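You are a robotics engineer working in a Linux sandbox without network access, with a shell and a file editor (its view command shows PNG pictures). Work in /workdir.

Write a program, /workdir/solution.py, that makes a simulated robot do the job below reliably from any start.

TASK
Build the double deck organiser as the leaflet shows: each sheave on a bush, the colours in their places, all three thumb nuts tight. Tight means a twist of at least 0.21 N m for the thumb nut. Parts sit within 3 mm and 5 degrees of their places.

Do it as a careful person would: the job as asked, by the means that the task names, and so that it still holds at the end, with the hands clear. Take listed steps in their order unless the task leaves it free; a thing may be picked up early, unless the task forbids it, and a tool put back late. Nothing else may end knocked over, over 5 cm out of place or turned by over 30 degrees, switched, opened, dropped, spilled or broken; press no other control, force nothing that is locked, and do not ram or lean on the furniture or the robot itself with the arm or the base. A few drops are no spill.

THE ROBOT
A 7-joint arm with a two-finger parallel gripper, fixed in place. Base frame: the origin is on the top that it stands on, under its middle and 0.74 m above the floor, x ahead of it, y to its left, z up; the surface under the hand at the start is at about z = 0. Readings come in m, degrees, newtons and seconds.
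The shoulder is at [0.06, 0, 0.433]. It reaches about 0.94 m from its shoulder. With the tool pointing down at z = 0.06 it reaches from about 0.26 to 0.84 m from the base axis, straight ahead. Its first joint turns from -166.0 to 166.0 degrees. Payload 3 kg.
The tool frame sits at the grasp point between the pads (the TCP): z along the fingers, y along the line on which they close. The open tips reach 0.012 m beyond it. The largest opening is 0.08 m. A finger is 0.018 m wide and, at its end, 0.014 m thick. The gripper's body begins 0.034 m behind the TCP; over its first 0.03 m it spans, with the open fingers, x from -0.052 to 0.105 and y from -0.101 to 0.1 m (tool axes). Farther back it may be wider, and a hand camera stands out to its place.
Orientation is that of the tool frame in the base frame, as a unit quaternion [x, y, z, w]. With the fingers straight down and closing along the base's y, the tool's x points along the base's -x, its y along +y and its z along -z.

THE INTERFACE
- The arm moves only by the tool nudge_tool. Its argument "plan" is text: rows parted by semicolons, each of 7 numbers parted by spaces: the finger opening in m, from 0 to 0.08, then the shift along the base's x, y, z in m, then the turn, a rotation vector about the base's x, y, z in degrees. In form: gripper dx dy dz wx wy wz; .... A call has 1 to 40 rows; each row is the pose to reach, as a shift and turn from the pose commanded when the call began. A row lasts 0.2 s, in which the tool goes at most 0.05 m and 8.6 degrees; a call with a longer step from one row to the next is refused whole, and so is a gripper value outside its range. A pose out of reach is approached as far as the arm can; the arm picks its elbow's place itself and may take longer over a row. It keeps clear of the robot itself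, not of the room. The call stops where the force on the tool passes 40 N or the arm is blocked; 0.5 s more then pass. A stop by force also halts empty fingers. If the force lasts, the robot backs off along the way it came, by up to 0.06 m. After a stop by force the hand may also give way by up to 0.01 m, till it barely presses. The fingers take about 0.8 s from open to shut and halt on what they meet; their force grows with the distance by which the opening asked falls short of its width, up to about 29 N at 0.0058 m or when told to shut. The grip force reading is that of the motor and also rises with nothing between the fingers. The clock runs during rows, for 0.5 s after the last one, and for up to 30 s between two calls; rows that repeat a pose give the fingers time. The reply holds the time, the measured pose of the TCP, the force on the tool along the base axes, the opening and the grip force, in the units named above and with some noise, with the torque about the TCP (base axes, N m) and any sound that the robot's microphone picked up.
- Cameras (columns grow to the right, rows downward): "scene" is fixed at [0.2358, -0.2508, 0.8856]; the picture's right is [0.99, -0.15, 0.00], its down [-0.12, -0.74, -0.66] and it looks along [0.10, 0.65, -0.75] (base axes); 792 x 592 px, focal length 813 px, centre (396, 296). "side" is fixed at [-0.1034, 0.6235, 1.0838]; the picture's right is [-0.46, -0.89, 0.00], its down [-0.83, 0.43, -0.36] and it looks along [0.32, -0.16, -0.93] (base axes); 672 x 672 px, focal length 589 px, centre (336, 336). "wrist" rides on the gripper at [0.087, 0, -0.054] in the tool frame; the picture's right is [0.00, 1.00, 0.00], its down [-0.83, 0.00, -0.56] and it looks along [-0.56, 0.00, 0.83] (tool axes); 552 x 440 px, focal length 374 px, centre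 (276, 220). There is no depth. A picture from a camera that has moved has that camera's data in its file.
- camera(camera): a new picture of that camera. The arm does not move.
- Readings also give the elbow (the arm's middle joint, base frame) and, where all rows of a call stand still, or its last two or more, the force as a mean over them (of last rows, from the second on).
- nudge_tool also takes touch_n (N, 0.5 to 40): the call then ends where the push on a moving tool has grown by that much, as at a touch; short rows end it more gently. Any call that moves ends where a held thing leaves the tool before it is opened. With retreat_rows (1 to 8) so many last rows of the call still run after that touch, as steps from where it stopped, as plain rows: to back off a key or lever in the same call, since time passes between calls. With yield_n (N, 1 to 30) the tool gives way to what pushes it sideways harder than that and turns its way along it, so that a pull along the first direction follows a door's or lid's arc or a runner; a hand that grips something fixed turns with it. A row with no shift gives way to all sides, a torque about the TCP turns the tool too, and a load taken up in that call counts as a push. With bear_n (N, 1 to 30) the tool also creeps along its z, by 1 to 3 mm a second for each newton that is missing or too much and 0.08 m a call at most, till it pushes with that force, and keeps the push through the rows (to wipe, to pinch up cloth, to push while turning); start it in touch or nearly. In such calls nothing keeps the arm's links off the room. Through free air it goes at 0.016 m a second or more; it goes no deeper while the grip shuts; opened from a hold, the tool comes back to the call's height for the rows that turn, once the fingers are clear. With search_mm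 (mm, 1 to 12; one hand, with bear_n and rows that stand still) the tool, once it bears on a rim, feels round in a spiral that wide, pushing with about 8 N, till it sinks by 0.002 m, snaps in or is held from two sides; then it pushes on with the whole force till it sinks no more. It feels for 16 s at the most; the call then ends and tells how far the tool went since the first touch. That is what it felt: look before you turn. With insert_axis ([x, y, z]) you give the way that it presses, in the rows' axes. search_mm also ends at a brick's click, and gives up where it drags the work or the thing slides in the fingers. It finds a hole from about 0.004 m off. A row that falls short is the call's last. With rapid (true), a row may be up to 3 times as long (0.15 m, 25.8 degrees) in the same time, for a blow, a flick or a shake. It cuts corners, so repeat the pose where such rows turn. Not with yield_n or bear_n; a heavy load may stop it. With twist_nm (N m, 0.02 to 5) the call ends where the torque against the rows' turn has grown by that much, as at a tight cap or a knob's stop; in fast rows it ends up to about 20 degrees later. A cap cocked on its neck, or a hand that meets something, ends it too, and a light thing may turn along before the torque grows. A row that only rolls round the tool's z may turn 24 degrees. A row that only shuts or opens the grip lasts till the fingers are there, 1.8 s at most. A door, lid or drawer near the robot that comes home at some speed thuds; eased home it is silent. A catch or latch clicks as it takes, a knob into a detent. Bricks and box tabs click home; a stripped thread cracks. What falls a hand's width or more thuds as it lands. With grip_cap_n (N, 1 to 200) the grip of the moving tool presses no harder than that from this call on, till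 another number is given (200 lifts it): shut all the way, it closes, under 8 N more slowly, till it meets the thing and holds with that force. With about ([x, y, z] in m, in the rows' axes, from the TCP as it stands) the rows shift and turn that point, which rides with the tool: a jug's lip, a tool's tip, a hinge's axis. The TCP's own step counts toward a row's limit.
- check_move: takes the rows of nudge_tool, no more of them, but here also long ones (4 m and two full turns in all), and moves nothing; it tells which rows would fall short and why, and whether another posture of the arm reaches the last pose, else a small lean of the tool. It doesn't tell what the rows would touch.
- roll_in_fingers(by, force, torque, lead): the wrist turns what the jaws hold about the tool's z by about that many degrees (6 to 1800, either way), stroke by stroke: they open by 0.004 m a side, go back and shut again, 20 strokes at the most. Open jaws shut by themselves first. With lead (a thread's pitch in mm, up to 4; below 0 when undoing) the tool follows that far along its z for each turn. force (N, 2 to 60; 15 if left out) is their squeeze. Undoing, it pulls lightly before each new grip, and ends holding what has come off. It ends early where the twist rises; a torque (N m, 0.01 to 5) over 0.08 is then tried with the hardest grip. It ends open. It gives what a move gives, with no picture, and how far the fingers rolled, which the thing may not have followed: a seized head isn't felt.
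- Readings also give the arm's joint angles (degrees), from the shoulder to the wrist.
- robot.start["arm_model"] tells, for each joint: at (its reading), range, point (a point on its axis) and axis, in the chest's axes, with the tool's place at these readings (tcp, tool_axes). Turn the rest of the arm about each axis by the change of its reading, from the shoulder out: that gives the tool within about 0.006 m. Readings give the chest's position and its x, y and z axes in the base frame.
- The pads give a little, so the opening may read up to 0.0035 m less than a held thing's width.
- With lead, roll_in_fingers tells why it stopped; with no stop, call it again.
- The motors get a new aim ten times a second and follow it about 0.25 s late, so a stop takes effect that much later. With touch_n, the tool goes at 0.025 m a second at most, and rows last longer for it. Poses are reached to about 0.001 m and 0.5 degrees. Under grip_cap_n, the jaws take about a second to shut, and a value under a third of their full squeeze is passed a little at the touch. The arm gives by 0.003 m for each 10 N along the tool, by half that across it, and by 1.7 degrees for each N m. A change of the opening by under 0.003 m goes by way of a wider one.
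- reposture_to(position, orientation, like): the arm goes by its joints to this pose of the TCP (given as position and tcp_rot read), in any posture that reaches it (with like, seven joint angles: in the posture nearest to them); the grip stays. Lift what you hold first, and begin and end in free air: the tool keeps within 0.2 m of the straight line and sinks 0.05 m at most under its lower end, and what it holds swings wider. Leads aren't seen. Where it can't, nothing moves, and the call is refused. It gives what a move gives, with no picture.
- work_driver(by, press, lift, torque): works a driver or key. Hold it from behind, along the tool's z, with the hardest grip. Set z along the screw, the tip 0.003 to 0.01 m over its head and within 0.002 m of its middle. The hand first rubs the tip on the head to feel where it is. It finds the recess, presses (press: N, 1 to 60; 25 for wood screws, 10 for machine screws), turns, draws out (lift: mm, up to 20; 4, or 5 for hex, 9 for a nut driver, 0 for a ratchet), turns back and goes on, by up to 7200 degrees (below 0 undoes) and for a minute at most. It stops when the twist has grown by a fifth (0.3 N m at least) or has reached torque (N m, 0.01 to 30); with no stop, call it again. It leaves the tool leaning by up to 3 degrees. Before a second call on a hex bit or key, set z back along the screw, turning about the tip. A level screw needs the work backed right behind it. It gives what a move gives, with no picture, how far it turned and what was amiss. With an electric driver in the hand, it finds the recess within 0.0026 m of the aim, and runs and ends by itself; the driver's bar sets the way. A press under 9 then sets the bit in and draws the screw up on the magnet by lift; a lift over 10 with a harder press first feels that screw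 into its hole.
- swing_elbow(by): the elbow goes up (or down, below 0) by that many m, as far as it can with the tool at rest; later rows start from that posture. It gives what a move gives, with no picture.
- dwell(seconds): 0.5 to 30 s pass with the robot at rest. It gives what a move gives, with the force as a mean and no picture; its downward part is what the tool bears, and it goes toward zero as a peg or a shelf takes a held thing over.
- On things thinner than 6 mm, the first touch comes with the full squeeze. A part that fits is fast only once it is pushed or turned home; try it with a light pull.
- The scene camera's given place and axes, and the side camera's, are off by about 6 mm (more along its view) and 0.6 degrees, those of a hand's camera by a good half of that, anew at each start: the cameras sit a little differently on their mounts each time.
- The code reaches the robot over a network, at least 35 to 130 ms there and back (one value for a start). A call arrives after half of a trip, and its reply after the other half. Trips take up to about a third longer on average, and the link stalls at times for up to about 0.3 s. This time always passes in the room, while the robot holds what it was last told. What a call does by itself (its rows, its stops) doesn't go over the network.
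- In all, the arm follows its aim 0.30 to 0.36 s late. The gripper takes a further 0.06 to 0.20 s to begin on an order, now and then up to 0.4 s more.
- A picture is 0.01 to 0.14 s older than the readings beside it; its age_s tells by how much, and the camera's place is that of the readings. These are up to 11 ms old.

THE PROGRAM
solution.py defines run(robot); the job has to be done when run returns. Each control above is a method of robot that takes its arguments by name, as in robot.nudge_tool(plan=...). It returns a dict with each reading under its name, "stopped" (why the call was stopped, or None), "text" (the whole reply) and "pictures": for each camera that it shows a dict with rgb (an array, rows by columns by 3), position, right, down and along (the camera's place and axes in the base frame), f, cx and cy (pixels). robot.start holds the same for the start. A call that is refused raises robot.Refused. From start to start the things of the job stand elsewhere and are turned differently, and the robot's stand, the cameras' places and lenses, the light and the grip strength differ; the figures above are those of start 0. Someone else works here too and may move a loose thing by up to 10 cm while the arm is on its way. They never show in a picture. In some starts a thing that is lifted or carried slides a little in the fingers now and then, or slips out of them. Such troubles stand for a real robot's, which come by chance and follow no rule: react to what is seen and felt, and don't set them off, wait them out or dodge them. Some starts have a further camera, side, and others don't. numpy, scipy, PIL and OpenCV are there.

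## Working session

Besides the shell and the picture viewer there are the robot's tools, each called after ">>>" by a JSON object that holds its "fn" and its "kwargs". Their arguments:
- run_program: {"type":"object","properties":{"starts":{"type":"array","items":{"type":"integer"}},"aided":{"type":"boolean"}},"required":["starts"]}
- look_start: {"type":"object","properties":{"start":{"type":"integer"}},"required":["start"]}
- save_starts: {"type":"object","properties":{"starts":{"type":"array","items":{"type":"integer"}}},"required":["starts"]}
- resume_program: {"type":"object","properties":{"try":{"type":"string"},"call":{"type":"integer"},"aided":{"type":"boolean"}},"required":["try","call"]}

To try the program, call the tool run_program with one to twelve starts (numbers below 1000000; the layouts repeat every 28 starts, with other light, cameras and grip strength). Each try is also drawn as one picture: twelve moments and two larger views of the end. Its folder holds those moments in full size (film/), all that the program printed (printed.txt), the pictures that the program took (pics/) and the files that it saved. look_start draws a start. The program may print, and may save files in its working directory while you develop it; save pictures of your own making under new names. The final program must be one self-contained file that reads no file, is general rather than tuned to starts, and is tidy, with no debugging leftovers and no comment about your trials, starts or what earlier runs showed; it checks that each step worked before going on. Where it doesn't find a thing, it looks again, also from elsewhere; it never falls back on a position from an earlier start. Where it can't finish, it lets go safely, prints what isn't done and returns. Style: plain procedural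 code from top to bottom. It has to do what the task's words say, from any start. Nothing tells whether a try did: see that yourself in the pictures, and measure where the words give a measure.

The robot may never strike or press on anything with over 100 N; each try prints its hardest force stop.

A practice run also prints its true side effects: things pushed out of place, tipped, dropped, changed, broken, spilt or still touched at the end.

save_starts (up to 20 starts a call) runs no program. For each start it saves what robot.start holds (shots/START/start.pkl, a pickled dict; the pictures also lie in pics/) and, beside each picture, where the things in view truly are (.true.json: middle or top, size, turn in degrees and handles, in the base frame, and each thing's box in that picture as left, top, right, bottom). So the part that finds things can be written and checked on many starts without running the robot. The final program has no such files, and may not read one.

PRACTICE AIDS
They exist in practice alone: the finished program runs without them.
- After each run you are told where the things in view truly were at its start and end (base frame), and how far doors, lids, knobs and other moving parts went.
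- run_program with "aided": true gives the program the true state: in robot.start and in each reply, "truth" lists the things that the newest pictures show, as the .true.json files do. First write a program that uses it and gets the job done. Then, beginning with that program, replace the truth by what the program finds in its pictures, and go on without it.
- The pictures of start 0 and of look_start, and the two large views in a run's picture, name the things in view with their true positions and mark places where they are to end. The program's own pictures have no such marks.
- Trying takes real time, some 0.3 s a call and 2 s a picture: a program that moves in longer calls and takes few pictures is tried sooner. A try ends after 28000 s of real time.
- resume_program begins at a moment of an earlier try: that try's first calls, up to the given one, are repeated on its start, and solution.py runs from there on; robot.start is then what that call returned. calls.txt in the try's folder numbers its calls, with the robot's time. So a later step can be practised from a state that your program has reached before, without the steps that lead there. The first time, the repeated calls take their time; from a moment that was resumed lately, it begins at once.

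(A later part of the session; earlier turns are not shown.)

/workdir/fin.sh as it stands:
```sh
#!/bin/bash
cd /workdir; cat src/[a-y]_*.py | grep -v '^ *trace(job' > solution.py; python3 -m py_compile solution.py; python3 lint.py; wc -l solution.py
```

>>> {"fn": "resume_program", "kwargs": {"try": "040_start229", "call": 412}}

```text
start 229: the program ran to its end; ended at 754 s after 118 calls; force stops 0; side effects: none; picture: runs/042_start229/film.png
truly, at the start (base frame, m): axle bush middle [0.108, 0.496, 0.008], turned 95.0 degrees; red sheave middle [0.177, 0.234, 0.007], turned -88.0 degrees; axle bush middle [0.266, 0.534, 0.008], turned 113.0 degrees; white sheave middle [0.449, 0.101, 0.007], turned -51.0 degrees; axle bush middle [0.449, 0.278, 0.008], turned -92.0 degrees; green sheave middle [0.304, 0.222, 0.007], turned -121.0 degrees; middle plate middle [0.188, 0.375, 0.017], turned -90.0 degrees; axle bush middle [0.295, 0.659, 0.008], turned -99.0 degrees; yellow sheave middle [0.29, 0.121, 0.007], turned 169.0 degrees; axle bush middle [0.347, 0.557, 0.008], turned -83.0 degrees; blue sheave middle [0.392, 0.182, 0.007], turned 105.0 degrees; axle bush middle [0.475, 0.633, 0.008], turned -72.0 degrees; black sheave middle [0.055, 0.402, 0.007], turned -51.0 degrees; cover plate middle [0.262, 0.375, 0.017], turned -90.0 degrees; thumb nut middle [0.397, 0.54, 0.008], turned -25.0 degrees; thumb nut middle [0.439, 0.414, 0.008], turned 173.0 degrees
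truly, at the end (base frame, m): axle bush middle [0.375, 0.375, 0.051], turned 157.0 degrees; red sheave middle [0.376, 0.437, 0.029], turned -28.0 degrees; white sheave middle [0.375, 0.375, 0.029], turned -40.0 degrees; green sheave middle [0.375, 0.314, 0.029], turned -122.0 degrees; middle plate middle [0.375, 0.375, 0.04], turned -90.0 degrees; axle bush middle [0.375, 0.313, 0.051], turned 135.0 degrees; yellow sheave middle [0.29, 0.121, 0.007], turned 169.0 degrees; blue sheave middle [0.392, 0.182, 0.007], turned 105.0 degrees; axle bush middle [0.375, 0.437, 0.051], turned -77.0 degrees; black sheave middle [0.055, 0.402, 0.007], turned -51.0 degrees; cover plate middle [0.262, 0.375, 0.017], turned -90.0 degrees; thumb nut middle [0.397, 0.54, 0.008], turned -25.0 degrees; thumb nut middle [0.439, 0.414, 0.008], turned 173.0 degrees; thumb nut middle [0.278, 0.607, 0.008], turned 62.0 degrees; plate rest middle [0.225, 0.375, 0.007], turned -90.0 degrees; leaflet middle [0.576, 0.384, 0.133], turned -90.0 degrees
6 119.04 -11.27  -3.44] row 2 (row 2: joint 5, 6 at its end (1 is at the shoulder); short by 0.05 m and 0.0 degree
  ask [  0.26   0.28   0.36 119.04 -11.27  16.56] row 2 (row 2: joint 5, 6 at its end (1 is at the shoulder); short by 0.08 m and 11.0 degre
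  ask [  0.26   0.28   0.36 119.04 -11.27 -23.44] row 2 (row 2: joint 5, 6 at its end (1 is at the shoulder); short by 0.006 m and 1.0 degre
  ask [  0.26   0.28   0.36 139.04 -11.27  -3.44] row 2 (row 2: joint 5, 6 at its end (1 is at the shoulder); short by 0.05 m and 6.0 degree
  ask [  0.26   0.28   0.36  99.04 -11.27  -3.44] row 2 (row 2: joint 5, 6 at its end (1 is at the shoulder); short by 0.055 m and 7.0 degre
  ask [  0.26   0.28   0.36 119.04   8.73  -3.44] row 1, 2 (row 1: joint 5, 6 at its end (1 is at the shoulder); short by 0.018 m and 3.0 de
  ask [  0.26   0.28   0.36 119.04 -31.27  -3.44] 
  move [  0.26   0.28   0.36 119.04 -31.27  -3.44] True [-4.9, -37.5, 46.1, 153.9, -129.3, -29.7, 62.4] None
  ask [  0.3    0.3    0.36 119.04 -31.27  -3.44] 
  move [  0.3    0.3    0.36 119.04 -31.27  -3.44] True [-12.0, -31.1, 50.6, 148.6, -130.4, -27.7, 61.0] None
 -> [50.3, -24.0, 1.0, 154.8, 0.6, 49.0, 5.8]
TRIAL 8 [50.9, -48.9, -48.0, 169.7, -64.2, 35.3, 10.7]
 low [51.3, -41.5, -53.0, 172.7, -67.1, 31.0, 13.9] [  0.38   0.09   0.3   43.68 -10.71 -16.37]
  ask [  0.39   0.09   0.36  43.68 -10.71 -16.37] 
  move [  0.39   0.09   0.36  43.68 -10.71 -16.37] True [51.8, -53.8, -45.7, 170.2, -55.9, 45.2, 7.4] None
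  ask [  0.3    0.3    0.36  43.68 -10.71 -16.37] 
  move [  0.3    0.3    0.36  43.68 -10.71 -16.37] True [76.2, -32.3, -23.8, 162.2, -41.7, 40.4, 39.6] None
 -> [50.2, -23.8, 1.3, 154.6, 0.5, 49.2, 6.1]
TRIAL 9 [122.0, -21.1, -30.5, 158.9, 97.1, -28.0, -58.2]
 low [65.0, 10.5, 10.2, 144.3, 164.7, -14.8, -135.7] [  0.17   0.31   0.2   45.08   3.58 -10.8 ]
  ask [  0.17   0.31   0.36  45.08   3.58 -10.8 ] row 2 (row 2: joint 5, 6 at its end (1 is at the shoulder); short by 0.048 m and 0.0 degre
  ask [ 0.17  0.31  0.36 45.08  3.58  9.2 ] row 1, 2 (row 1: joint 5, 6 at its end (1 is at the shoulder); short by 0.017 m and 2.0 de
  ask [  0.17   0.31   0.36  45.08   3.58 -30.8 ] 
  move [  0.17   0.31   0.36  45.08   3.58 -30.8 ] True [70.6, -20.9, 16.0, 152.4, 151.2, -24.9, -113.9] None
  ask [  0.3    0.3    0.36  45.08   3.58 -30.8 ] 
  move [  0.3    0.3    0.36  45.08   3.58 -30.8 ] True [81.5, -16.8, -20.5, 145.6, 151.2, -21.9, -140.1] None
 -> [49.7, -23.8, 1.9, 154.6, 0.8, 49.4, 5.8]
```

```bash
cd /workdir; cp v/final_040.py solution.py; cut -c1-170 runs/042_start229/printed.txt | head -150
```

```text
[63.3, 33.5, -10.3, 144.7, 144.1, -15.7, -20.3] [  0.289        0.1225       0.1028     -69.83415434  -0.25205864
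 -18.1357328 ]
  ask [  0.29   0.12   0.36 -69.83  -0.25 -18.14] row 2 (row 2: joint 5, 6 at its end (1 is at the shoulder); short by 0.124 m and 0.0 degre
  ask [  0.29   0.12   0.36 -69.83  -0.25   1.86] row 2 (row 2: joint 5, 6 at its end (1 is at the shoulder); short by 0.114 m and 9.0 degre
  ask [  0.29   0.12   0.36 -69.83  -0.25 -38.14] row 1, 2 (row 1: joint 5, 6 at its end (1 is at the shoulder); short by 0.018 m and 2.0 de
  ask [  0.29   0.12   0.36 -49.83  -0.25 -18.14] row 2 (row 2: joint 6 at its end (1 is at the shoulder); short by 0.114 m and 9.0 degrees;
  ask [  0.29   0.12   0.36 -89.83  -0.25 -18.14] row 1, 2 (row 1: joint 5, 6 at its end (1 is at the shoulder); short by 0.012 m and 1.0 de
  ask [  0.29   0.12   0.36 -69.83  19.75 -18.14] row 2 (row 2: joint 5, 6 at its end (1 is at the shoulder); short by 0.044 m and 3.0 degre
  ask [  0.29   0.12   0.36 -69.83 -20.25 -18.14] row 1, 2 (row 1: joint 5, 6 at its end (1 is at the shoulder); short by 0.038 m and 3.0 de
  ask [  0.29   0.12   0.36 -49.83  -0.25   1.86] row 2 (row 2: joint 5 at its end (1 is at the shoulder); short by 0.115 m and 12.0 degrees
  ask [  0.29   0.12   0.36 -49.83  -0.25 -38.14] row 2 (row 2: joint 5, 6 at its end (1 is at the shoulder); short by 0.119 m and 13.0 degr
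  ask [  0.29   0.12   0.36 -89.83  -0.25   1.86] row 2 (row 2: joint 5, 6 at its end (1 is at the shoulder); short by 0.112 m and 12.0 degr
  ask [  0.29   0.12   0.36 -89.83  -0.25 -38.14] row 1, 2 (row 1: joint 5, 6 at its end (1 is at the shoulder); short by 0.035 m and 4.0 de
  ask [  0.29   0.12   0.36 -69.83  19.75   1.86] row 2 (row 2: joint 5, 6 at its end (1 is at the shoulder); short by 0.011 m and 1.0 degre
  ask [  0.29   0.12   0.36 -69.83  19.75 -38.14] row 2 (row 2: joint 5, 6 at its end (1 is at the shoulder); short by 0.096 m and 10.0 degr
  ask [  0.29   0.12   0.36 -49.83  19.75 -18.14] 
  move [  0.29   0.12   0.36 -49.83  19.75 -18.14] True [23.3, -30.0, 22.6, 158.3, 163.7, -32.8, -69.3] None
  ask [  0.3    0.3    0.36 -49.83  19.75 -18.14] row 1, 2 (row 1: joint 5, 6 at its end (1 is at the shoulder); short by 0.042 m and 0.0 de
  ask [  0.3    0.3    0.36 -49.83  19.75   1.86] 
  move [  0.3    0.3    0.36 -49.83  19.75   1.86] True [87.3, -8.9, -29.3, 136.4, 164.2, -32.7, -60.8] None
[50.0, -23.9, 1.4, 154.6, 0.9, 49.3, 5.9] [ 0.2971      0.2968      0.36       44.7726908   0.04362506  0.10591393]
TRIAL 0 [33.3, -30.6, -1.1, 174.3, -59.7, -5.5, 103.7]
 low [50.6, 1.6, -7.1, 168.1, -13.8, -1.7, 61.1] [ 0.31  0.27  0.2  -3.04  8.84 -8.2 ]
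  ask [ 0.31  0.27  0.36 -3.04  8.84 -8.2 ] 
  move [ 0.31  0.27  0.36 -3.04  8.84 -8.2 ] True [51.7, -32.1, -5.3, 164.8, -5.7, 35.2, 54.9] None
  ask [ 0.3   0.3   0.36 -3.04  8.84 -8.2 ] 
  move [ 0.3   0.3   0.36 -3.04  8.84 -8.2 ] True [53.4, -29.6, -1.9, 163.1, -4.3, 34.6, 58.8] None
 -> [50.3, -24.0, 1.3, 154.8, 0.4, 49.1, 5.9]
TRIAL 1 [71.7, -42.8, -44.7, 170.2, -75.6, 24.5, 37.4]
 low [100.3, -1.7, -68.9, 168.8, -40.1, 2.1, 17.9] [ 0.32  0.23  0.2  52.89 -3.27 -9.42]
  ask [ 0.32  0.23  0.36 52.89 -3.27 -9.42] 
  move [ 0.32  0.23  0.36 52.89 -3.27 -9.42] True [83.3, -47.7, -45.7, 163.8, -45.4, 52.1, 21.0] None
  ask [ 0.3   0.3   0.36 52.89 -3.27 -9.42] 
  move [ 0.3   0.3   0.36 52.89 -3.27 -9.42] True [93.7, -37.4, -43.9, 158.8, -40.5, 47.5, 28.4] None
 -> [50.1, -24.1, 1.3, 154.8, 0.8, 49.1, 5.7]
TRIAL 2 [-43.2, -27.9, 38.3, 153.8, -123.2, -29.9, 63.1]
 low [-112.3, -17.6, 113.0, 151.2, -124.4, -21.2, 67.4] [ 0.37  0.08  0.2  63.02 -7.31 -5.52]
  ask [ 0.37  0.08  0.36 63.02 -7.31 -5.52] row 2 (row 2: joint 5, 6 at its end (1 is at the shoulder); short by 0.061 m and 0.0 degre
  ask [ 0.37  0.08  0.36 63.02 -7.31 14.48] row 1, 2 (row 1: joint 5, 6, 7 at its end (1 is at the shoulder); short by 0.016 m and 2.0
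  ask [  0.37   0.08   0.36  63.02  -7.31 -25.52] 
  move [  0.37   0.08   0.36  63.02  -7.31 -25.52] True [22.6, -17.0, -25.0, 148.1, -155.6, -32.4, 94.0] None
  ask [  0.3    0.3    0.36  63.02  -7.31 -25.52] 
  move [  0.3    0.3    0.36  63.02  -7.31 -25.52] True [-15.3, -25.1, 50.8, 145.7, -131.7, -32.6, 115.1] None
 -> [51.1, -23.9, 0.3, 154.8, 0.4, 49.0, 6.0]
TRIAL 3 [86.7, -24.2, -34.1, 153.8, 120.3, -29.4, -53.6]
 low [153.9, -10.4, -104.9, 158.0, 128.2, -16.3, -60.5] [  0.3    0.16   0.2  -21.33   7.4   -5.9 ]
  ask [  0.31   0.17   0.36 -21.33   7.4   -5.9 ] row 2 (row 2: joint 5, 6 at its end (1 is at the shoulder); short by 0.055 m and 0.0 degre
  ask [  0.31   0.17   0.36 -21.33   7.4   14.1 ] row 1, 2 (row 1: joint 5, 6 at its end (1 is at the shoulder); short by 0.006 m and 1.0 de
  ask [  0.31   0.17   0.36 -21.33   7.4  -25.9 ] row 2 (row 2: joint 5, 6 at its end (1 is at the shoulder); short by 0.005 m and 0.0 degre
  ask [ 0.31  0.17  0.36 -1.33  7.4  -5.9 ] row 2 (row 2: joint 5, 6 at its end (1 is at the shoulder); short by 0.055 m and 7.0 degre
  ask [  0.31   0.17   0.36 -41.33   7.4   -5.9 ] row 2 (row 2: joint 5, 6 at its end (1 is at the shoulder); short by 0.057 m and 7.0 degre
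  ask [  0.31   0.17   0.36 -21.33  27.4   -5.9 ] 
  move [  0.31   0.17   0.36 -21.33  27.4   -5.9 ] True [84.4, -41.3, -39.3, 158.1, 140.4, -32.7, -81.3] None
  ask [  0.3    0.3    0.36 -21.33  27.4   -5.9 ] 
  move [  0.3    0.3    0.36 -21.33  27.4   -5.9 ] True [100.1, -18.8, -38.6, 144.0, 148.0, -26.0, -71.3] None
 -> [51.5, -24.1, -0.1, 154.8, -0.2, 49.1, 6.6]
TRIAL 4 [-20.0, -22.5, 32.7, 149.1, -140.1, -25.6, 26.4]
 low [-75.5, -7.3, 90.8, 160.3, -142.6, -13.7, 22.3] [  0.29   0.12   0.2  137.64  -8.07   3.59]
  ask [  0.32   0.14   0.36 137.64  -8.07   3.59] row 2 (row 2: joint 5, 6 at its end (1 is at the shoulder); short by 0.058 m and 0.0 degre
  ask [  0.32   0.14   0.36 137.64  -8.07  23.59] row 2 (row 2: joint 5, 6 at its end (1 is at the shoulder); short by 0.037 m and 4.0 degre
  ask [  0.32   0.14   0.36 137.64  -8.07 -16.41] row 1, 2 (row 1: joint 6 at its end (1 is at the shoulder); short by 0.005 m and 1.0 degre
  ask [  0.32   0.14   0.36 157.64  -8.07   3.59] row 2 (row 2: joint 5, 6 at its end (1 is at the shoulder); short by 0.059 m and 7.0 degre
  ask [  0.32   0.14   0.36 117.64  -8.07   3.59] row 2 (row 2: joint 5, 6 at its end (1 is at the shoulder); short by 0.06 m and 7.0 degree
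  ask [  0.32   0.14   0.36 137.64  11.93   3.59] row 1, 2 (row 1: joint 5, 6 at its end (1 is at the shoulder); short by 0.017 m and 2.0 de
  ask [  0.32   0.14   0.36 137.64 -28.07   3.59] 
  move [  0.32   0.14   0.36 137.64 -28.07   3.59] True [-8.4, -29.7, 12.7, 160.3, -135.9, -32.9, 12.7] None
  ask [  0.3    0.3    0.36 137.64 -28.07   3.59] 
  move [  0.3    0.3    0.36 137.64 -28.07   3.59] True [-15.8, -29.0, 52.8, 146.8, -130.7, -30.9, 43.6] None
 -> [50.8, -23.8, 0.7, 154.6, 0.3, 49.4, 6.2]
TRIAL 5 [16.6, -23.8, 45.8, 148.0, -125.4, -23.6, 24.2]
 low [-55.1, -29.2, 119.8, 137.7, -120.1, -29.1, 19.5] [  0.15   0.39   0.2  177.31  -9.55   2.96]
  ask [  0.15   0.39   0.36 177.31  -9.55   2.96] row 2 (row 2: joint 5, 6 at its end (1 is at the shoulder); short by 0.074 m and 1.0 degre
  ask [  0.15   0.39   0.36 177.31  -9.55  22.96] row 2 (row 2: joint 5, 6 at its end (1 is at the shoulder); short by 0.059 m and 8.0 degre
  ask [  0.15   0.39   0.36 177.31  -9.55 -17.04] row 1, 2 (row 1: joint 3, 6 at its end (1 is at the shoulder); short by 0.015 m and 2.0 de
  ask [  0.15   0.39   0.36 197.31  -9.55   2.96] row 2 (row 2: joint 5, 6 at its end (1 is at the shoulder); short by 0.073 m and 9.0 degre
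  ask [  0.15   0.39   0.36 157.31  -9.55   2.96] row 2 (row 2: joint 5, 6 at its end (1 is at the shoulder); short by 0.08 m and 10.0 degre
  ask [  0.15   0.39   0.36 177.31  10.45   2.96] row 1, 2 (row 1: joint 5, 6 at its end (1 is at the shoulder); short by 0.04 m and 5.0 deg
  ask [  0.15   0.39   0.36 177.31 -29.55   2.96] 
  move [  0.15   0.39   0.36 177.31 -29.55   2.96] True [14.0, -19.8, 45.4, 146.3, -125.7, -29.6, 20.4] None
  ask [  0.3    0.3    0.36 177.31 -29.55   2.96] 
  move [  0.3    0.3    0.36 177.31 -29.55   2.96] True [31.3, -9.0, 0.2, 144.0, -135.8, -32.8, -0.4] None
 -> [50.1, -23.7, 1.4, 154.5, 0.7, 49.5, 5.9]
TRIAL 6 [-2.5, -21.8, 22.7, 150.3, -145.7, -20.1, -26.7]
 low [-48.8, -5.7, 69.8, 163.0, -145.1, -11.2, -32.0] [  0.26   0.13   0.2  199.93  -1.25   9.77]
  ask [  0.31   0.16   0.36 199.93  -1.25   9.77] row 2 (row 2: joint 5, 6 at its end (1 is at the shoulder); short by 0.054 m and 0.0 degre
  ask [  0.31   0.16   0.36 199.93  -1.25  29.77] 
  move [  0.31   0.16   0.36 199.93  -1.25  29.77] True [-8.3, -37.7, 26.9, 160.6, -139.4, -29.0, -33.4] None
  ask [  0.3    0.3    0.36 199.93  -1.25  29.77] 
  move [  0.3    0.3    0.36 199.93  -1.25  29.77] True [-21.3, -38.5, 61.7, 144.7, -134.0, -32.8, -10.9] None
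 -> [49.5, -24.0, 1.9, 154.6, 1.2, 49.5, 5.5]
TRIAL 7 [21.5, -24.9, 16.9, 158.8, -115.9, -13.4, 37.2]
 low [-68.6, -22.0, 110.3, 150.4, -113.7, -22.7, 43.5] [  0.26   0.28   0.2  119.04 -11.27  -3.44]
  ask [  0.26   0.28   0.36 119.04 -11.27  -3.44] row 2 (row 2: joint 5, 6 at its end (1 is at the shoulder); short by 0.05 m and 0.0 degree
  ask [  0.26   0.28   0.36 119.04 -11.27  16.56] row 2 (row 2: joint 5, 6 at its end (1 is at the shoulder); short by 0.08 m and 11.0 degre
  ask [  0.26   0.28   0.36 119.04 -11.27 -23.44] row 2 (row 2: joint 5, 6 at its end (1 is at the shoulder); short by 0.006 m and 1.0 degre
  ask [  0.26   0.28   0.36 139.04 -11.27  -3.44] row 2 (row 2: joint 5, 6 at its end (1 is at the shoulder); short by 0.05 m and 6.0 degree
  ask [  0.26   0.28   0.36  99.04 -11.27  -3.44] row 2 (row 2: joint 5, 6 at its end (1 is at the shoulder); short by 0.055 m and 7.0 degre
  ask [  0.26   0.28   0.36 119.04   8.73  -3.44] row 1, 2 (row 1: joint 5, 6 at its end (1 is at the shoulder); short by 0.018 m and 3.0 de
  ask [  0.26   0.28   0.36 119.04 -31.27  -3.44] 
  move [  0.26   0.28   0.36 119.04 -31.27  -3.44] True [-4.9, -37.5, 46.1, 153.9, -129.3, -29.7, 62.4] None
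  ask [  0.3    0.3    0.36 119.04 -31.27  -3.44] 
  move [  0.3    0.3    0.36 119.04 -31.27  -3.44] True [-12.0, -31.1, 50.6, 148.6, -130.4, -27.7, 61.0] None
 -> [50.3, -24.0, 1.0, 154.8, 0.6, 49.0, 5.8]
TRIAL 8 [50.9, -48.9, -48.0, 169.7, -64.2, 35.3, 10.7]
 low [51.3, -41.5, -53.0, 172.7, -67.1, 31.0, 13.9] [  0.38   0.09   0.3   43.68 -10.71 -16.37]
  ask [  0.39   0.09   0.36  43.68 -10.71 -16.37] 
  move [  0.39   0.09   0.36  43.68 -10.71 -16.37] True [51.8, -53.8, -45.7, 170.2, -55.9, 45.2, 7.4] None
  ask [  0.3    0.3    0.36  43.68 -10.71 -16.37] 
  move [  0.3    0.3    0.36  43.68 -10.71 -16.37] True [76.2, -32.3, -23.8, 162.2, -41.7, 40.4, 39.6] None
 -> [50.2, -23.8, 1.3, 154.6, 0.5, 49.2, 6.1]
TRIAL 9 [122.0, -21.1, -30.5, 158.9, 97.1, -28.0, -58.2]
 low [65.0, 10.5, 10.2, 144.3, 164.7, -14.8, -135.7] [  0.17   0.31   0.2   45.08   3.58 -10.8 ]
  ask [  0.17   0.31   0.36  45.08   3.58 -10.8 ] row 2 (row 2: joint 5, 6 at its end (1 is at the shoulder); short by 0.048 m and 0.0 degre
  ask [ 0.17  0.31  0.36 45.08  3.58  9.2 ] row 1, 2 (row 1: joint 5, 6 at its end (1 is at the shoulder); short by 0.017 m and 2.0 de
  ask [  0.17   0.31   0.36  45.08   3.58 -30.8 ] 
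  move [  0.17   0.31   0.36  45.08   3.58 -30.8 ] True [70.6, -20.9, 16.0, 152.4, 151.2, -24.9, -113.9] None
  ask [  0.3    0.3    0.36  45.08   3.58 -30.8 ] 
  move [  0.3    0.3    0.36  45.08   3.58 -30.8 ] True [81.5, -16.8, -20.5, 145.6, 151.2, -21.9, -140.1] None
 -> [49.7, -23.8, 1.9, 154.6, 0.8, 49.4, 5.8]
```

```bash
cd /workdir; ./fin.sh; cp solution.py v/final_043.py; rm -rf src_v5; cp -r src src_v5; diff v/final_040.py solution.py
```

```text
unused top []
long []
words []
2073 solution.py
74a75
> EASINGS = (0, 20, -20, 40, -40)  # turns that may take a wrist joint off its end
1102a1104,1109
> def moving_points(job):
>     """Points on the hand as it is now, and on what it holds."""
>     points = hand_points(job["reading"]["opening"])
>     return np.r_[points, job["held"]["points"]] if job["held"] else points
> 
> 
1196,1201c1203,1204
<     start = job["pose"]
<     points = hand_points(job["reading"]["opening"])
<     if job["held"]:
<         points = np.r_[points, job["held"]["points"]]
<     levels = with_margins(height_map(job))
<     refused = []
---
>     start, refused = job["pose"], []
>     levels, points = with_margins(height_map(job)), moving_points(job)
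1221,1226c1224,1231
<     """Go straight to a place, turning the hand back wherever the last joint is at its end."""
<     for _ in range(6):
<         if move(job, np.r_[place, job["pose"][3:]], 0.03):
<             return True
<         ease = np.clip(job["reading"]["joint angles"][6] + np.mean(YAW_RANGE), -20, 20)
<         move(job, job["pose"] + [0, 0, 0, ease, 0, 0], touch_n=5.0)
---
>     """Go straight to a place, turning the hand no more than the wrist's joints need. True if it gets there."""
>     levels, points = with_margins(height_map(job)), moving_points(job)
>     for turn in sorted(turned_poses(EASINGS, EASINGS, EASINGS), key=np.linalg.norm):
>         goal = np.r_[place, job["pose"][3:]] + turn
>         if (not turn.any() or way_is_clear(job, levels, points, [job["pose"], goal])) and not objection(job, [goal]):
>             arrived = move(job, goal, 0.03)
>             if arrived or job["reading"]["stopped"]:
>                 return arrived
```

>>> {"fn": "run_program", "kwargs": {"starts": [233,234,235,236,237,238,239,240,241,242,254,257]}}

```text
start 233: the program ran to its end; ended at 1480 s after 660 calls; force stops 0; side effects: none; picture: runs/043_start233/film.png
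truly, at the start (base frame, m): axle bush middle [0.75, 0.078, 0.008], turned 75.0 degrees; red sheave middle [0.309, -0.075, 0.007], turned -115.0 degrees; axle bush middle [0.539, 0.167, 0.008], turned -24.0 degrees; white sheave middle [0.372, -0.325, 0.007], turned 26.0 degrees; axle bush middle [0.47, -0.144, 0.008], turned -90.0 degrees; green sheave middle [0.319, 0.136, 0.007], turned -54.0 degrees; middle plate middle [0.387, 0.091, 0.017], turned -130.0 degrees; axle bush middle [0.325, 0.223, 0.008], turned -10.0 degrees; yellow sheave middle [0.191, -0.069, 0.007], turned -133.0 degrees; axle bush middle [0.574, 0.126, 0.008], turned -61.0 degrees; blue sheave middle [0.37, -0.118, 0.007], turned 46.0 degrees; axle bush middle [0.595, 0.202, 0.008], turned 83.0 degrees; black sheave middle [0.26, 0.073, 0.007], turned -132.0 degrees; cover plate middle [0.444, 0.043, 0.017], turned -130.0 degrees; thumb nut middle [0.639, 0.138, 0.008], turned 101.0 degrees; thumb nut middle [0.61, 0.08, 0.008], turned 6.0 degrees
truly, at the end (base frame, m): axle bush middle [0.495, -0.035, 0.05], turned 60.0 degrees; red sheave middle [0.539, 0.008, 0.029], turned -85.0 degrees; axle bush middle [0.452, -0.079, 0.029], turned -24.0 degrees; white sheave middle [0.496, -0.035, 0.029], turned 35.0 degrees; axle bush middle [0.539, 0.009, 0.03], turned 1.0 degrees; green sheave middle [0.452, -0.079, 0.029], turned 7.0 degrees; middle plate middle [0.495, -0.036, 0.04], turned -135.0 degrees; axle bush middle [0.451, -0.079, 0.05], turned -11.0 degrees; yellow sheave middle [0.539, 0.009, 0.05], turned -134.0 degrees; axle bush middle [0.495, -0.035, 0.029], turned -20.0 degrees; blue sheave middle [0.495, -0.035, 0.05], turned 46.0 degrees; axle bush middle [0.539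, 0.009, 0.05], turned 84.0 degrees; black sheave middle [0.45, -0.079, 0.05], turned 92.0 degrees; cover plate middle [0.494, -0.036, 0.061], turned -134.0 degrees; thumb nut middle [0.495, -0.035, 0.071], turned 79.0 degrees; thumb nut middle [0.539, 0.008, 0.071], turned -163.0 degrees
the organiser is built and its nuts are tight

start 234: the program ran to its end; ended at 1514 s after 659 calls; force stops 0; side effects: none; picture: runs/043_start234/film.png
truly, at the start (base frame, m): axle bush middle [0.071, 0.66, 0.008], turned -133.0 degrees; red sheave middle [0.191, 0.252, 0.007], turned 32.0 degrees; axle bush middle [0.214, 0.151, 0.008], turned 5.0 degrees; white sheave middle [0.306, 0.172, 0.007], turned 141.0 degrees; axle bush middle [0.392, 0.357, 0.008], turned -22.0 degrees; green sheave middle [0.109, 0.269, 0.007], turned -179.0 degrees; middle plate middle [0.138, 0.425, 0.017], turned -90.0 degrees; axle bush middle [0.389, 0.533, 0.008], turned -47.0 degrees; yellow sheave middle [0.047, 0.36, 0.007], turned -170.0 degrees; axle bush middle [0.27, 0.437, 0.008], turned 100.0 degrees; blue sheave middle [0.331, 0.252, 0.007], turned -11.0 degrees; axle bush middle [0.173, 0.652, 0.008], turned 28.0 degrees; black sheave middle [-0.008, 0.509, 0.007], turned 120.0 degrees; cover plate middle [0.212, 0.425, 0.017], turned -90.0 degrees; thumb nut middle [0.071, 0.489, 0.008], turned 162.0 degrees; thumb nut middle [0.321, 0.693, 0.008], turned 4.0 degrees
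truly, at the end (base frame, m): axle bush middle [0.325, 0.363, 0.05], turned -96.0 degrees; red sheave middle [0.325, 0.488, 0.029], turned 117.0 degrees; axle bush middle [0.325, 0.425, 0.05], turned -74.0 degrees; white sheave middle [0.326, 0.425, 0.029], turned 150.0 degrees; axle bush middle [0.325, 0.425, 0.03], turned 53.0 degrees; green sheave middle [0.324, 0.363, 0.029], turned 27.0 degrees; middle plate middle [0.325, 0.425, 0.04], turned -90.0 degrees; axle bush middle [0.325, 0.363, 0.03], turned 30.0 degrees; yellow sheave middle [0.325, 0.488, 0.05], turned -140.0 degrees; axle bush middle [0.325, 0.487, 0.03], turned 8.0 degrees; blue sheave middle [0.325, 0.426, 0.05], turned -10.0 degrees; axle bush middle [0.325, 0.487, 0.05], turned 164.0 degrees; black sheave middle [0.325, 0.362, 0.05], turned 120.0 degrees; cover plate middle [0.324, 0.425, 0.061], turned -90.0 degrees; thumb nut middle [0.325, 0.425, 0.071], turned 85.0 degrees; thumb nut middle [0.325, 0.363, 0.071], turned -15.0 degrees
the middle plate left the fingers
the middle plate left the fingers
the bush left the fingers
the bush left the fingers
the organiser is built and its nuts are tight

start 235: the program ran to its end; ended at 1512 s after 570 calls; force stops 0; side effects: none; picture: runs/043_start235/film.png
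truly, at the start (base frame, m): axle bush middle [0.401, 0.59, 0.008], turned 12.0 degrees; red sheave middle [0.272, 0.295, 0.007], turned -93.0 degrees; axle bush middle [0.111, 0.591, 0.008], turned -163.0 degrees; white sheave middle [0.369, 0.201, 0.007], turned 178.0 degrees; axle bush middle [0.432, 0.651, 0.008], turned -138.0 degrees; green sheave middle [0.089, 0.253, 0.007], turned 8.0 degrees; middle plate middle [0.187, 0.45, 0.017], turned -88.0 degrees; axle bush middle [0.294, 0.593, 0.008], turned -28.0 degrees; yellow sheave middle [0.237, 0.158, 0.007], turned -92.0 degrees; axle bush middle [0.216, 0.652, 0.008], turned 118.0 degrees; blue sheave middle [0.351, 0.272, 0.007], turned 94.0 degrees; axle bush middle [0.028, 0.589, 0.008], turned 45.0 degrees; black sheave middle [0.172, 0.271, 0.007], turned -99.0 degrees; cover plate middle [0.261, 0.452, 0.017], turned -88.0 degrees; thumb nut middle [0.076, 0.372, 0.008], turned -22.0 degrees; thumb nut middle [0.429, 0.49, 0.008], turned 21.0 degrees
truly, at the end (base frame, m): axle bush middle [0.375, 0.488, 0.029], turned -38.0 degrees; red sheave middle [0.375, 0.488, 0.029], turned -123.0 degrees; axle bush middle [0.374, 0.425, 0.05], turned -165.0 degrees; white sheave middle [0.375, 0.425, 0.029], turned -33.0 degrees; axle bush middle [0.375, 0.363, 0.029], turned -168.0 degrees; green sheave middle [0.375, 0.363, 0.029], turned -167.0 degrees; middle plate middle [0.375, 0.425, 0.04], turned -90.0 degrees; axle bush middle [0.375, 0.425, 0.029], turned -24.0 degrees; yellow sheave middle [0.376, 0.487, 0.05], turned 49.0 degrees; axle bush middle [0.375, 0.487, 0.05], turned 118.0 degrees; blue sheave middle [0.375, 0.425, 0.05], turned 101.0 degrees; axle bush middle [0.375, 0.363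, 0.05], turned 44.0 degrees; black sheave middle [0.376, 0.363, 0.05], turned -104.0 degrees; cover plate middle [0.375, 0.425, 0.061], turned -90.0 degrees; thumb nut middle [0.375, 0.363, 0.071], turned 10.0 degrees; thumb nut middle [0.375, 0.487, 0.071], turned 82.0 degrees
the organiser is built and its nuts are tight

start 236: the program ran to its end; ended at 1400 s after 560 calls; force stops 0; side effects: none; picture: runs/043_start236/film.png
truly, at the start (base frame, m): axle bush middle [0.321, 0.343, 0.008], turned -148.0 degrees; red sheave middle [0.344, 0.184, 0.007], turned 141.0 degrees; axle bush middle [0.412, 0.671, 0.008], turned 177.0 degrees; white sheave middle [0.361, 0.268, 0.007], turned -5.0 degrees; axle bush middle [0.176, 0.684, 0.008], turned -56.0 degrees; green sheave middle [0.047, 0.353, 0.007], turned -117.0 degrees; middle plate middle [0.187, 0.428, 0.017], turned -88.0 degrees; axle bush middle [0.386, 0.6, 0.008], turned -3.0 degrees; yellow sheave middle [0.225, 0.158, 0.007], turned 65.0 degrees; axle bush middle [0.263, 0.558, 0.008], turned -72.0 degrees; blue sheave middle [0.428, 0.227, 0.007], turned 178.0 degrees; axle bush middle [0.215, 0.577, 0.008], turned 5.0 degrees; black sheave middle [0.262, 0.286, 0.007], turned -99.0 degrees; cover plate middle [0.261, 0.43, 0.017], turned -88.0 degrees; thumb nut middle [0.082, 0.626, 0.008], turned -65.0 degrees; thumb nut middle [0.161, 0.56, 0.008], turned -83.0 degrees
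truly, at the end (base frame, m): axle bush middle [0.375, 0.487, 0.029], turned 135.0 degrees; red sheave middle [0.375, 0.487, 0.029], turned -59.0 degrees; axle bush middle [0.375, 0.425, 0.05], turned 178.0 degrees; white sheave middle [0.375, 0.425, 0.029], turned -10.0 degrees; axle bush middle [0.375, 0.363, 0.05], turned -55.0 degrees; green sheave middle [0.375, 0.363, 0.029], turned -117.0 degrees; middle plate middle [0.375, 0.425, 0.04], turned -90.0 degrees; axle bush middle [0.375, 0.363, 0.029], turned -42.0 degrees; yellow sheave middle [0.375, 0.487, 0.05], turned -34.0 degrees; axle bush middle [0.375, 0.425, 0.029], turned -16.0 degrees; blue sheave middle [0.375, 0.425, 0.05], turned -137.0 degrees; axle bush middle [0.375, 0.487, 0.05], turned 26.0 degrees; black sheave middle [0.376, 0.362, 0.05], turned -99.0 degrees; cover plate middle [0.375, 0.425, 0.061], turned -90.0 degrees; thumb nut middle [0.375, 0.363, 0.071], turned -87.0 degrees; thumb nut middle [0.375, 0.425, 0.071], turned -105.0 degrees
the yellow sheave left the fingers
the organiser is built and its nuts are tight

start 237: the program ran to its end; ended at 1377 s after 535 calls; force stops 0; side effects: none; picture: runs/043_start237/film.png
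truly, at the start (base frame, m): axle bush middle [0.535, -0.35, 0.008], turned 24.0 degrees; red sheave middle [0.495, -0.226, 0.007], turned 89.0 degrees; axle bush middle [0.564, -0.013, 0.008], turned 150.0 degrees; white sheave middle [0.191, -0.366, 0.007], turned -148.0 degrees; axle bush middle [0.517, -0.062, 0.008], turned 107.0 degrees; green sheave middle [0.368, -0.013, 0.007], turned -57.0 degrees; middle plate middle [0.299, -0.131, 0.017], turned -173.0 degrees; axle bush middle [0.511, -0.003, 0.008], turned -124.0 degrees; yellow sheave middle [0.142, -0.257, 0.007], turned -166.0 degrees; axle bush middle [0.61, -0.187, 0.008], turned 115.0 degrees; blue sheave middle [0.161, -0.068, 0.007], turned 177.0 degrees; axle bush middle [0.332, -0.382, 0.008], turned -169.0 degrees; black sheave middle [0.265, -0.006, 0.007], turned 72.0 degrees; cover plate middle [0.308, -0.204, 0.017], turned -173.0 degrees; thumb nut middle [0.57, -0.303, 0.008], turned 104.0 degrees; thumb nut middle [0.515, -0.16, 0.008], turned 82.0 degrees
truly, at the end (base frame, m): axle bush middle [0.375, -0.325, 0.029], turned -22.0 degrees; red sheave middle [0.437, -0.325, 0.029], turned 69.0 degrees; axle bush middle [0.313, -0.325, 0.05], turned 150.0 degrees; white sheave middle [0.376, -0.325, 0.029], turned -101.0 degrees; axle bush middle [0.437, -0.325, 0.05], turned 98.0 degrees; green sheave middle [0.313, -0.325, 0.029], turned -57.0 degrees; middle plate middle [0.376, -0.325, 0.04], turned 180.0 degrees; axle bush middle [0.375, -0.325, 0.05], turned -124.0 degrees; yellow sheave middle [0.438, -0.325, 0.05], turned -32.0 degrees; axle bush middle [0.313, -0.325, 0.029], turned 116.0 degrees; blue sheave middle [0.375, -0.325, 0.05], turned 25.0 degrees; axle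 bush middle [0.437, -0.325, 0.029], turned -79.0 degrees; black sheave middle [0.313, -0.324, 0.05], turned -79.0 degrees; cover plate middle [0.375, -0.325, 0.061], turned 180.0 degrees; thumb nut middle [0.437, -0.325, 0.071], turned 100.0 degrees; thumb nut middle [0.375, -0.325, 0.071], turned 56.0 degrees
the organiser is built and its nuts are tight

start 238: the program ran to its end; ended at 11485 s after 2577 calls; force stops 2, the hardest at 40 N; side effects: none; picture: runs/043_start238/film.png
truly, at the start (base frame, m): axle bush middle [0.239, 0.664, 0.008], turned 20.0 degrees; red sheave middle [0.121, 0.386, 0.007], turned 4.0 degrees; axle bush middle [0.136, 0.509, 0.008], turned 29.0 degrees; white sheave middle [0.514, 0.136, 0.007], turned 93.0 degrees; axle bush middle [0.034, 0.493, 0.008], turned -137.0 degrees; green sheave middle [0.247, 0.187, 0.007], turned -145.0 degrees; middle plate middle [0.207, 0.416, 0.017], turned -95.0 degrees; axle bush middle [0.205, 0.588, 0.008], turned 179.0 degrees; yellow sheave middle [0.402, 0.151, 0.007], turned 75.0 degrees; axle bush middle [0.185, 0.55, 0.008], turned -18.0 degrees; blue sheave middle [0.395, 0.233, 0.007], turned -179.0 degrees; axle bush middle [0.295, 0.566, 0.008], turned 72.0 degrees; black sheave middle [0.201, 0.275, 0.007], turned -85.0 degrees; cover plate middle [0.281, 0.409, 0.017], turned -95.0 degrees; thumb nut middle [0.148, 0.613, 0.008], turned 48.0 degrees; thumb nut middle [0.421, 0.679, 0.008], turned 113.0 degrees
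truly, at the end (base frame, m): axle bush middle [0.375, 0.425, 0.05], turned 20.0 degrees; red sheave middle [0.376, 0.488, 0.029], turned -51.0 degrees; axle bush middle [0.374, 0.487, 0.05], turned 27.0 degrees; white sheave middle [0.375, 0.425, 0.029], turned -123.0 degrees; axle bush middle [0.375, 0.363, 0.05], turned -138.0 degrees; green sheave middle [0.375, 0.362, 0.029], turned -6.0 degrees; middle plate middle [0.375, 0.425, 0.04], turned -90.0 degrees; axle bush middle [0.375, 0.363, 0.03], turned 179.0 degrees; yellow sheave middle [0.374, 0.488, 0.05], turned 71.0 degrees; axle bush middle [0.375, 0.425, 0.029], turned -19.0 degrees; blue sheave middle [0.375, 0.426, 0.05], turned -154.0 degrees; axle bush middle [0.375, 0.487, 0.029], turned 61.0 degrees; black sheave middle [0.375, 0.364, 0.05], turned -84.0 degrees; cover plate middle [0.375, 0.425, 0.061], turned -90.0 degrees; thumb nut middle [0.375, 0.363, 0.071], turned 26.0 degrees; thumb nut middle [0.375, 0.425, 0.071], turned 89.0 degrees
the organiser is built and its nuts are tight

start 239: the program ran to its end; ended at 1518 s after 629 calls; force stops 0; side effects: none; picture: runs/043_start239/film.png
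truly, at the start (base frame, m): axle bush middle [0.802, 0.189, 0.008], turned 85.0 degrees; red sheave middle [0.434, -0.204, 0.007], turned -26.0 degrees; axle bush middle [0.633, 0.319, 0.008], turned 176.0 degrees; white sheave middle [0.367, -0.111, 0.007], turned 128.0 degrees; axle bush middle [0.579, 0.121, 0.008], turned 60.0 degrees; green sheave middle [0.337, 0.029, 0.007], turned 148.0 degrees; middle plate middle [0.433, 0.168, 0.017], turned -135.0 degrees; axle bush middle [0.649, 0.196, 0.008], turned 101.0 degrees; yellow sheave middle [0.266, -0.037, 0.007], turned -122.0 degrees; axle bush middle [0.42, -0.004, 0.008], turned 86.0 degrees; blue sheave middle [0.294, 0.192, 0.007], turned 88.0 degrees; axle bush middle [0.696, 0.291, 0.008], turned -124.0 degrees; black sheave middle [0.523, 0.296, 0.007], turned 88.0 degrees; cover plate middle [0.486, 0.115, 0.017], turned -135.0 degrees; thumb nut middle [0.697, 0.216, 0.008], turned -154.0 degrees; thumb nut middle [0.481, 0.361, 0.008], turned 130.0 degrees
truly, at the end (base frame, m): axle bush middle [0.609, 0.079, 0.05], turned -60.0 degrees; red sheave middle [0.61, 0.08, 0.029], turned -26.0 degrees; axle bush middle [0.522, -0.009, 0.05], turned 103.0 degrees; white sheave middle [0.565, 0.036, 0.029], turned -72.0 degrees; axle bush middle [0.61, 0.079, 0.029], turned -30.0 degrees; green sheave middle [0.522, -0.009, 0.029], turned 148.0 degrees; middle plate middle [0.566, 0.035, 0.04], turned -135.0 degrees; axle bush middle [0.522, -0.009, 0.029], turned 101.0 degrees; yellow sheave middle [0.609, 0.08, 0.05], turned 156.0 degrees; axle bush middle [0.566, 0.036, 0.029], turned 106.0 degrees; blue sheave middle [0.566, 0.035, 0.05], turned 88.0 degrees; axle bush middle [0.566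, 0.036, 0.05], turned 118.0 degrees; black sheave middle [0.522, -0.008, 0.05], turned 88.0 degrees; cover plate middle [0.565, 0.035, 0.061], turned -135.0 degrees; thumb nut middle [0.566, 0.035, 0.071], turned -175.0 degrees; thumb nut middle [0.522, -0.008, 0.071], turned 109.0 degrees
the organiser is built and its nuts are tight

start 240: the program ran to its end; ended at 1424 s after 551 calls; force stops 1, the hardest at 40 N; side effects: none; picture: runs/043_start240/film.png
truly, at the start (base frame, m): axle bush middle [0.361, 0.02, 0.008], turned -4.0 degrees; red sheave middle [0.467, -0.093, 0.007], turned -108.0 degrees; axle bush middle [0.393, 0.208, 0.008], turned 114.0 degrees; white sheave middle [0.354, -0.129, 0.007], turned -39.0 degrees; axle bush middle [0.562, 0.222, 0.008], turned -31.0 degrees; green sheave middle [0.309, -0.051, 0.007], turned 140.0 degrees; middle plate middle [0.432, 0.154, 0.017], turned -136.0 degrees; axle bush middle [0.609, 0.202, 0.008], turned 135.0 degrees; yellow sheave middle [0.298, 0.24, 0.007], turned -12.0 degrees; axle bush middle [0.421, 0.278, 0.008], turned 132.0 degrees; blue sheave middle [0.418, -0.206, 0.007], turned -152.0 degrees; axle bush middle [0.73, 0.155, 0.008], turned 95.0 degrees; black sheave middle [0.298, 0.066, 0.007], turned -147.0 degrees; cover plate middle [0.483, 0.101, 0.017], turned -136.0 degrees; thumb nut middle [0.805, 0.181, 0.008], turned 75.0 degrees; thumb nut middle [0.652, 0.327, 0.008], turned 64.0 degrees
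truly, at the end (base frame, m): axle bush middle [0.61, 0.079, 0.05], turned -124.0 degrees; red sheave middle [0.61, 0.079, 0.029], turned -152.0 degrees; axle bush middle [0.566, 0.035, 0.05], turned 113.0 degrees; white sheave middle [0.565, 0.036, 0.029], turned -40.0 degrees; axle bush middle [0.566, 0.035, 0.029], turned -31.0 degrees; green sheave middle [0.522, -0.009, 0.029], turned -70.0 degrees; middle plate middle [0.566, 0.036, 0.04], turned -135.0 degrees; axle bush middle [0.61, 0.079, 0.029], turned 153.0 degrees; yellow sheave middle [0.61, 0.08, 0.05], turned -12.0 degrees; axle bush middle [0.522, -0.008, 0.05], turned 127.0 degrees; blue sheave middle [0.566, 0.035, 0.05], turned -147.0 degrees; axle bush middle [0.522, -0.009, 0.03], turned 60.0 degrees; black sheave middle [0.522, -0.008, 0.05], turned -147.0 degrees; cover plate middle [0.566, 0.036, 0.061], turned -135.0 degrees; thumb nut middle [0.566, 0.035, 0.071], turned -59.0 degrees; thumb nut middle [0.522, -0.009, 0.071], turned 46.0 degrees
the organiser is built and its nuts are tight

start 241: the program ran to its end; ended at 1285 s after 496 calls; force stops 0; side effects: none; picture: runs/043_start241/film.png
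truly, at the start (base frame, m): axle bush middle [0.121, 0.551, 0.008], turned -33.0 degrees; red sheave middle [0.039, 0.486, 0.007], turned 0.0 degrees; axle bush middle [0.431, 0.662, 0.008], turned 106.0 degrees; white sheave middle [0.469, 0.136, 0.007], turned -58.0 degrees; axle bush middle [0.204, 0.219, 0.008], turned 133.0 degrees; green sheave middle [0.083, 0.309, 0.007], turned -156.0 degrees; middle plate middle [0.193, 0.473, 0.017], turned -84.0 degrees; axle bush middle [0.37, 0.64, 0.008], turned -4.0 degrees; yellow sheave middle [0.269, 0.297, 0.007], turned 38.0 degrees; axle bush middle [0.289, 0.678, 0.008], turned -63.0 degrees; blue sheave middle [0.378, 0.226, 0.007], turned -147.0 degrees; axle bush middle [0.169, 0.638, 0.008], turned 2.0 degrees; black sheave middle [0.276, 0.179, 0.007], turned -131.0 degrees; cover plate middle [0.266, 0.481, 0.017], turned -84.0 degrees; thumb nut middle [0.05, 0.597, 0.008], turned -26.0 degrees; thumb nut middle [0.361, 0.593, 0.008], turned -122.0 degrees
truly, at the end (base frame, m): axle bush middle [0.375, 0.426, 0.05], turned -63.0 degrees; red sheave middle [0.376, 0.487, 0.029], turned 0.0 degrees; axle bush middle [0.375, 0.425, 0.029], turned 90.0 degrees; white sheave middle [0.376, 0.425, 0.029], turned -37.0 degrees; green sheave middle [0.375, 0.363, 0.029], turned 64.0 degrees; middle plate middle [0.375, 0.426, 0.04], turned -90.0 degrees; axle bush middle [0.375, 0.487, 0.029], turned -11.0 degrees; yellow sheave middle [0.375, 0.488, 0.05], turned 43.0 degrees; axle bush middle [0.375, 0.363, 0.029], turned -42.0 degrees; blue sheave middle [0.375, 0.426, 0.05], turned -122.0 degrees; axle bush middle [0.375, 0.363, 0.05], turned 1.0 degrees; black sheave middle [0.374, 0.362,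 0.05], turned -121.0 degrees; cover plate middle [0.375, 0.425, 0.061], turned -90.0 degrees; thumb nut middle [0.375, 0.363, 0.071], turned -52.0 degrees; thumb nut middle [0.375, 0.487, 0.071], turned -121.0 degrees; thumb nut middle [0.375, 0.425, 0.071], turned -77.0 degrees
the organiser is built and its nuts are tight

start 242: the program ran to its end; ended at 1333 s after 515 calls; force stops 0; side effects: none; picture: runs/043_start242/film.png
truly, at the start (base frame, m): axle bush middle [0.058, 0.574, 0.008], turned 108.0 degrees; red sheave middle [0.234, 0.255, 0.007], turned 19.0 degrees; axle bush middle [0.328, 0.7, 0.008], turned -93.0 degrees; white sheave middle [0.475, 0.158, 0.007], turned 122.0 degrees; axle bush middle [0.071, 0.67, 0.008], turned 123.0 degrees; green sheave middle [0.082, 0.384, 0.007], turned 152.0 degrees; middle plate middle [0.188, 0.425, 0.017], turned -90.0 degrees; axle bush middle [0.341, 0.621, 0.008], turned 19.0 degrees; yellow sheave middle [0.317, 0.215, 0.007], turned -162.0 degrees; axle bush middle [0.316, 0.386, 0.008], turned -98.0 degrees; blue sheave middle [0.421, 0.27, 0.007], turned 59.0 degrees; axle bush middle [0.155, 0.589, 0.008], turned 7.0 degrees; black sheave middle [0.086, 0.471, 0.007], turned -40.0 degrees; cover plate middle [0.262, 0.425, 0.017], turned -90.0 degrees; thumb nut middle [0.43, 0.404, 0.008], turned -29.0 degrees; thumb nut middle [0.329, 0.564, 0.008], turned -45.0 degrees
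truly, at the end (base frame, m): axle bush middle [0.375, 0.425, 0.05], turned 107.0 degrees; red sheave middle [0.375, 0.488, 0.029], turned 19.0 degrees; axle bush middle [0.375, 0.487, 0.05], turned -33.0 degrees; white sheave middle [0.375, 0.426, 0.029], turned 124.0 degrees; axle bush middle [0.375, 0.363, 0.05], turned 124.0 degrees; green sheave middle [0.375, 0.364, 0.029], turned 146.0 degrees; middle plate middle [0.375, 0.426, 0.04], turned -90.0 degrees; axle bush middle [0.375, 0.426, 0.029], turned 19.0 degrees; yellow sheave middle [0.375, 0.487, 0.05], turned -132.0 degrees; axle bush middle [0.375, 0.487, 0.03], turned 172.0 degrees; blue sheave middle [0.374, 0.426, 0.05], turned 169.0 degrees; axle bush middle [0.375, 0.363, 0.029], turned 7.0 degrees; black sheave middle [0.374, 0.364, 0.05], turned -40.0 degrees; cover plate middle [0.375, 0.425, 0.061], turned -90.0 degrees; thumb nut middle [0.375, 0.487, 0.071], turned 37.0 degrees; thumb nut middle [0.375, 0.425, 0.071], turned -68.0 degrees
the organiser is built and its nuts are tight

start 254: the program ran to its end; ended at 1466 s after 600 calls; force stops 0; side effects: none; picture: runs/043_start254/film.png
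truly, at the start (base frame, m): axle bush middle [0.345, 0.163, 0.008], turned 13.0 degrees; red sheave middle [0.418, 0.051, 0.007], turned 73.0 degrees; axle bush middle [0.528, -0.087, 0.008], turned -24.0 degrees; white sheave middle [0.416, -0.055, 0.007], turned -138.0 degrees; axle bush middle [0.734, 0.164, 0.008], turned 90.0 degrees; green sheave middle [0.242, 0.048, 0.007], turned -136.0 degrees; middle plate middle [0.484, 0.218, 0.017], turned -131.0 degrees; axle bush middle [0.673, 0.16, 0.008], turned 26.0 degrees; yellow sheave middle [0.319, 0.089, 0.007], turned -151.0 degrees; axle bush middle [0.656, 0.239, 0.008], turned 22.0 degrees; blue sheave middle [0.395, -0.23, 0.007], turned 38.0 degrees; axle bush middle [0.607, 0.151, 0.008], turned -43.0 degrees; black sheave middle [0.207, 0.138, 0.007], turned 43.0 degrees; cover plate middle [0.539, 0.169, 0.017], turned -131.0 degrees; thumb nut middle [0.651, 0.307, 0.008], turned 138.0 degrees; thumb nut middle [0.538, 0.406, 0.008], turned 151.0 degrees
truly, at the end (base frame, m): axle bush middle [0.521, -0.009, 0.05], turned 13.0 degrees; red sheave middle [0.61, 0.08, 0.029], turned 78.0 degrees; axle bush middle [0.566, 0.035, 0.029], turned -55.0 degrees; white sheave middle [0.566, 0.035, 0.029], turned -138.0 degrees; axle bush middle [0.609, 0.079, 0.05], turned 65.0 degrees; green sheave middle [0.522, -0.009, 0.029], turned 167.0 degrees; middle plate middle [0.566, 0.035, 0.04], turned -135.0 degrees; axle bush middle [0.522, -0.009, 0.029], turned 41.0 degrees; yellow sheave middle [0.609, 0.079, 0.05], turned -150.0 degrees; axle bush middle [0.566, 0.035, 0.05], turned 22.0 degrees; blue sheave middle [0.566, 0.035, 0.05], turned 143.0 degrees; axle bush middle [0.61, 0.079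, 0.029], turned -128.0 degrees; black sheave middle [0.521, -0.009, 0.05], turned -91.0 degrees; cover plate middle [0.565, 0.035, 0.061], turned -135.0 degrees; thumb nut middle [0.61, 0.079, 0.071], turned 117.0 degrees; thumb nut middle [0.522, -0.009, 0.071], turned 128.0 degrees
the green sheave left the fingers
the cover plate left the fingers
the organiser is built and its nuts are tight

start 257: the program ran to its end; ended at 1424 s after 551 calls; force stops 0; side effects: none; picture: runs/043_start257/film.png
truly, at the start (base frame, m): axle bush middle [0.107, 0.496, 0.008], turned 95.0 degrees; red sheave middle [0.177, 0.234, 0.007], turned -88.0 degrees; axle bush middle [0.265, 0.534, 0.008], turned 113.0 degrees; white sheave middle [0.449, 0.101, 0.007], turned -51.0 degrees; axle bush middle [0.449, 0.278, 0.008], turned -92.0 degrees; green sheave middle [0.304, 0.222, 0.007], turned -121.0 degrees; middle plate middle [0.188, 0.375, 0.017], turned -90.0 degrees; axle bush middle [0.294, 0.659, 0.008], turned -99.0 degrees; yellow sheave middle [0.29, 0.121, 0.007], turned 169.0 degrees; axle bush middle [0.347, 0.557, 0.008], turned -83.0 degrees; blue sheave middle [0.392, 0.182, 0.007], turned 105.0 degrees; axle bush middle [0.475, 0.633, 0.008], turned -72.0 degrees; black sheave middle [0.055, 0.402, 0.007], turned -51.0 degrees; cover plate middle [0.262, 0.375, 0.017], turned -90.0 degrees; thumb nut middle [0.397, 0.54, 0.008], turned -25.0 degrees; thumb nut middle [0.439, 0.415, 0.008], turned 173.0 degrees
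truly, at the end (base frame, m): axle bush middle [0.375, 0.376, 0.05], turned 95.0 degrees; red sheave middle [0.374, 0.438, 0.029], turned -29.0 degrees; axle bush middle [0.375, 0.314, 0.03], turned 115.0 degrees; white sheave middle [0.375, 0.376, 0.029], turned -41.0 degrees; axle bush middle [0.375, 0.438, 0.029], turned -8.0 degrees; green sheave middle [0.375, 0.314, 0.029], turned -122.0 degrees; middle plate middle [0.375, 0.376, 0.04], turned -90.0 degrees; axle bush middle [0.374, 0.313, 0.05], turned 144.0 degrees; yellow sheave middle [0.375, 0.438, 0.05], turned -163.0 degrees; axle bush middle [0.375, 0.376, 0.029], turned -113.0 degrees; blue sheave middle [0.374, 0.376, 0.05], turned 130.0 degrees; axle bush middle [0.375, 0.438, 0.05], turned -77.0 degrees; black sheave middle [0.374, 0.314, 0.05], turned -51.0 degrees; cover plate middle [0.374, 0.375, 0.061], turned -90.0 degrees; thumb nut middle [0.375, 0.375, 0.071], turned 6.0 degrees; thumb nut middle [0.375, 0.437, 0.071], turned -123.0 degrees
the organiser is built and its nuts are tight
```

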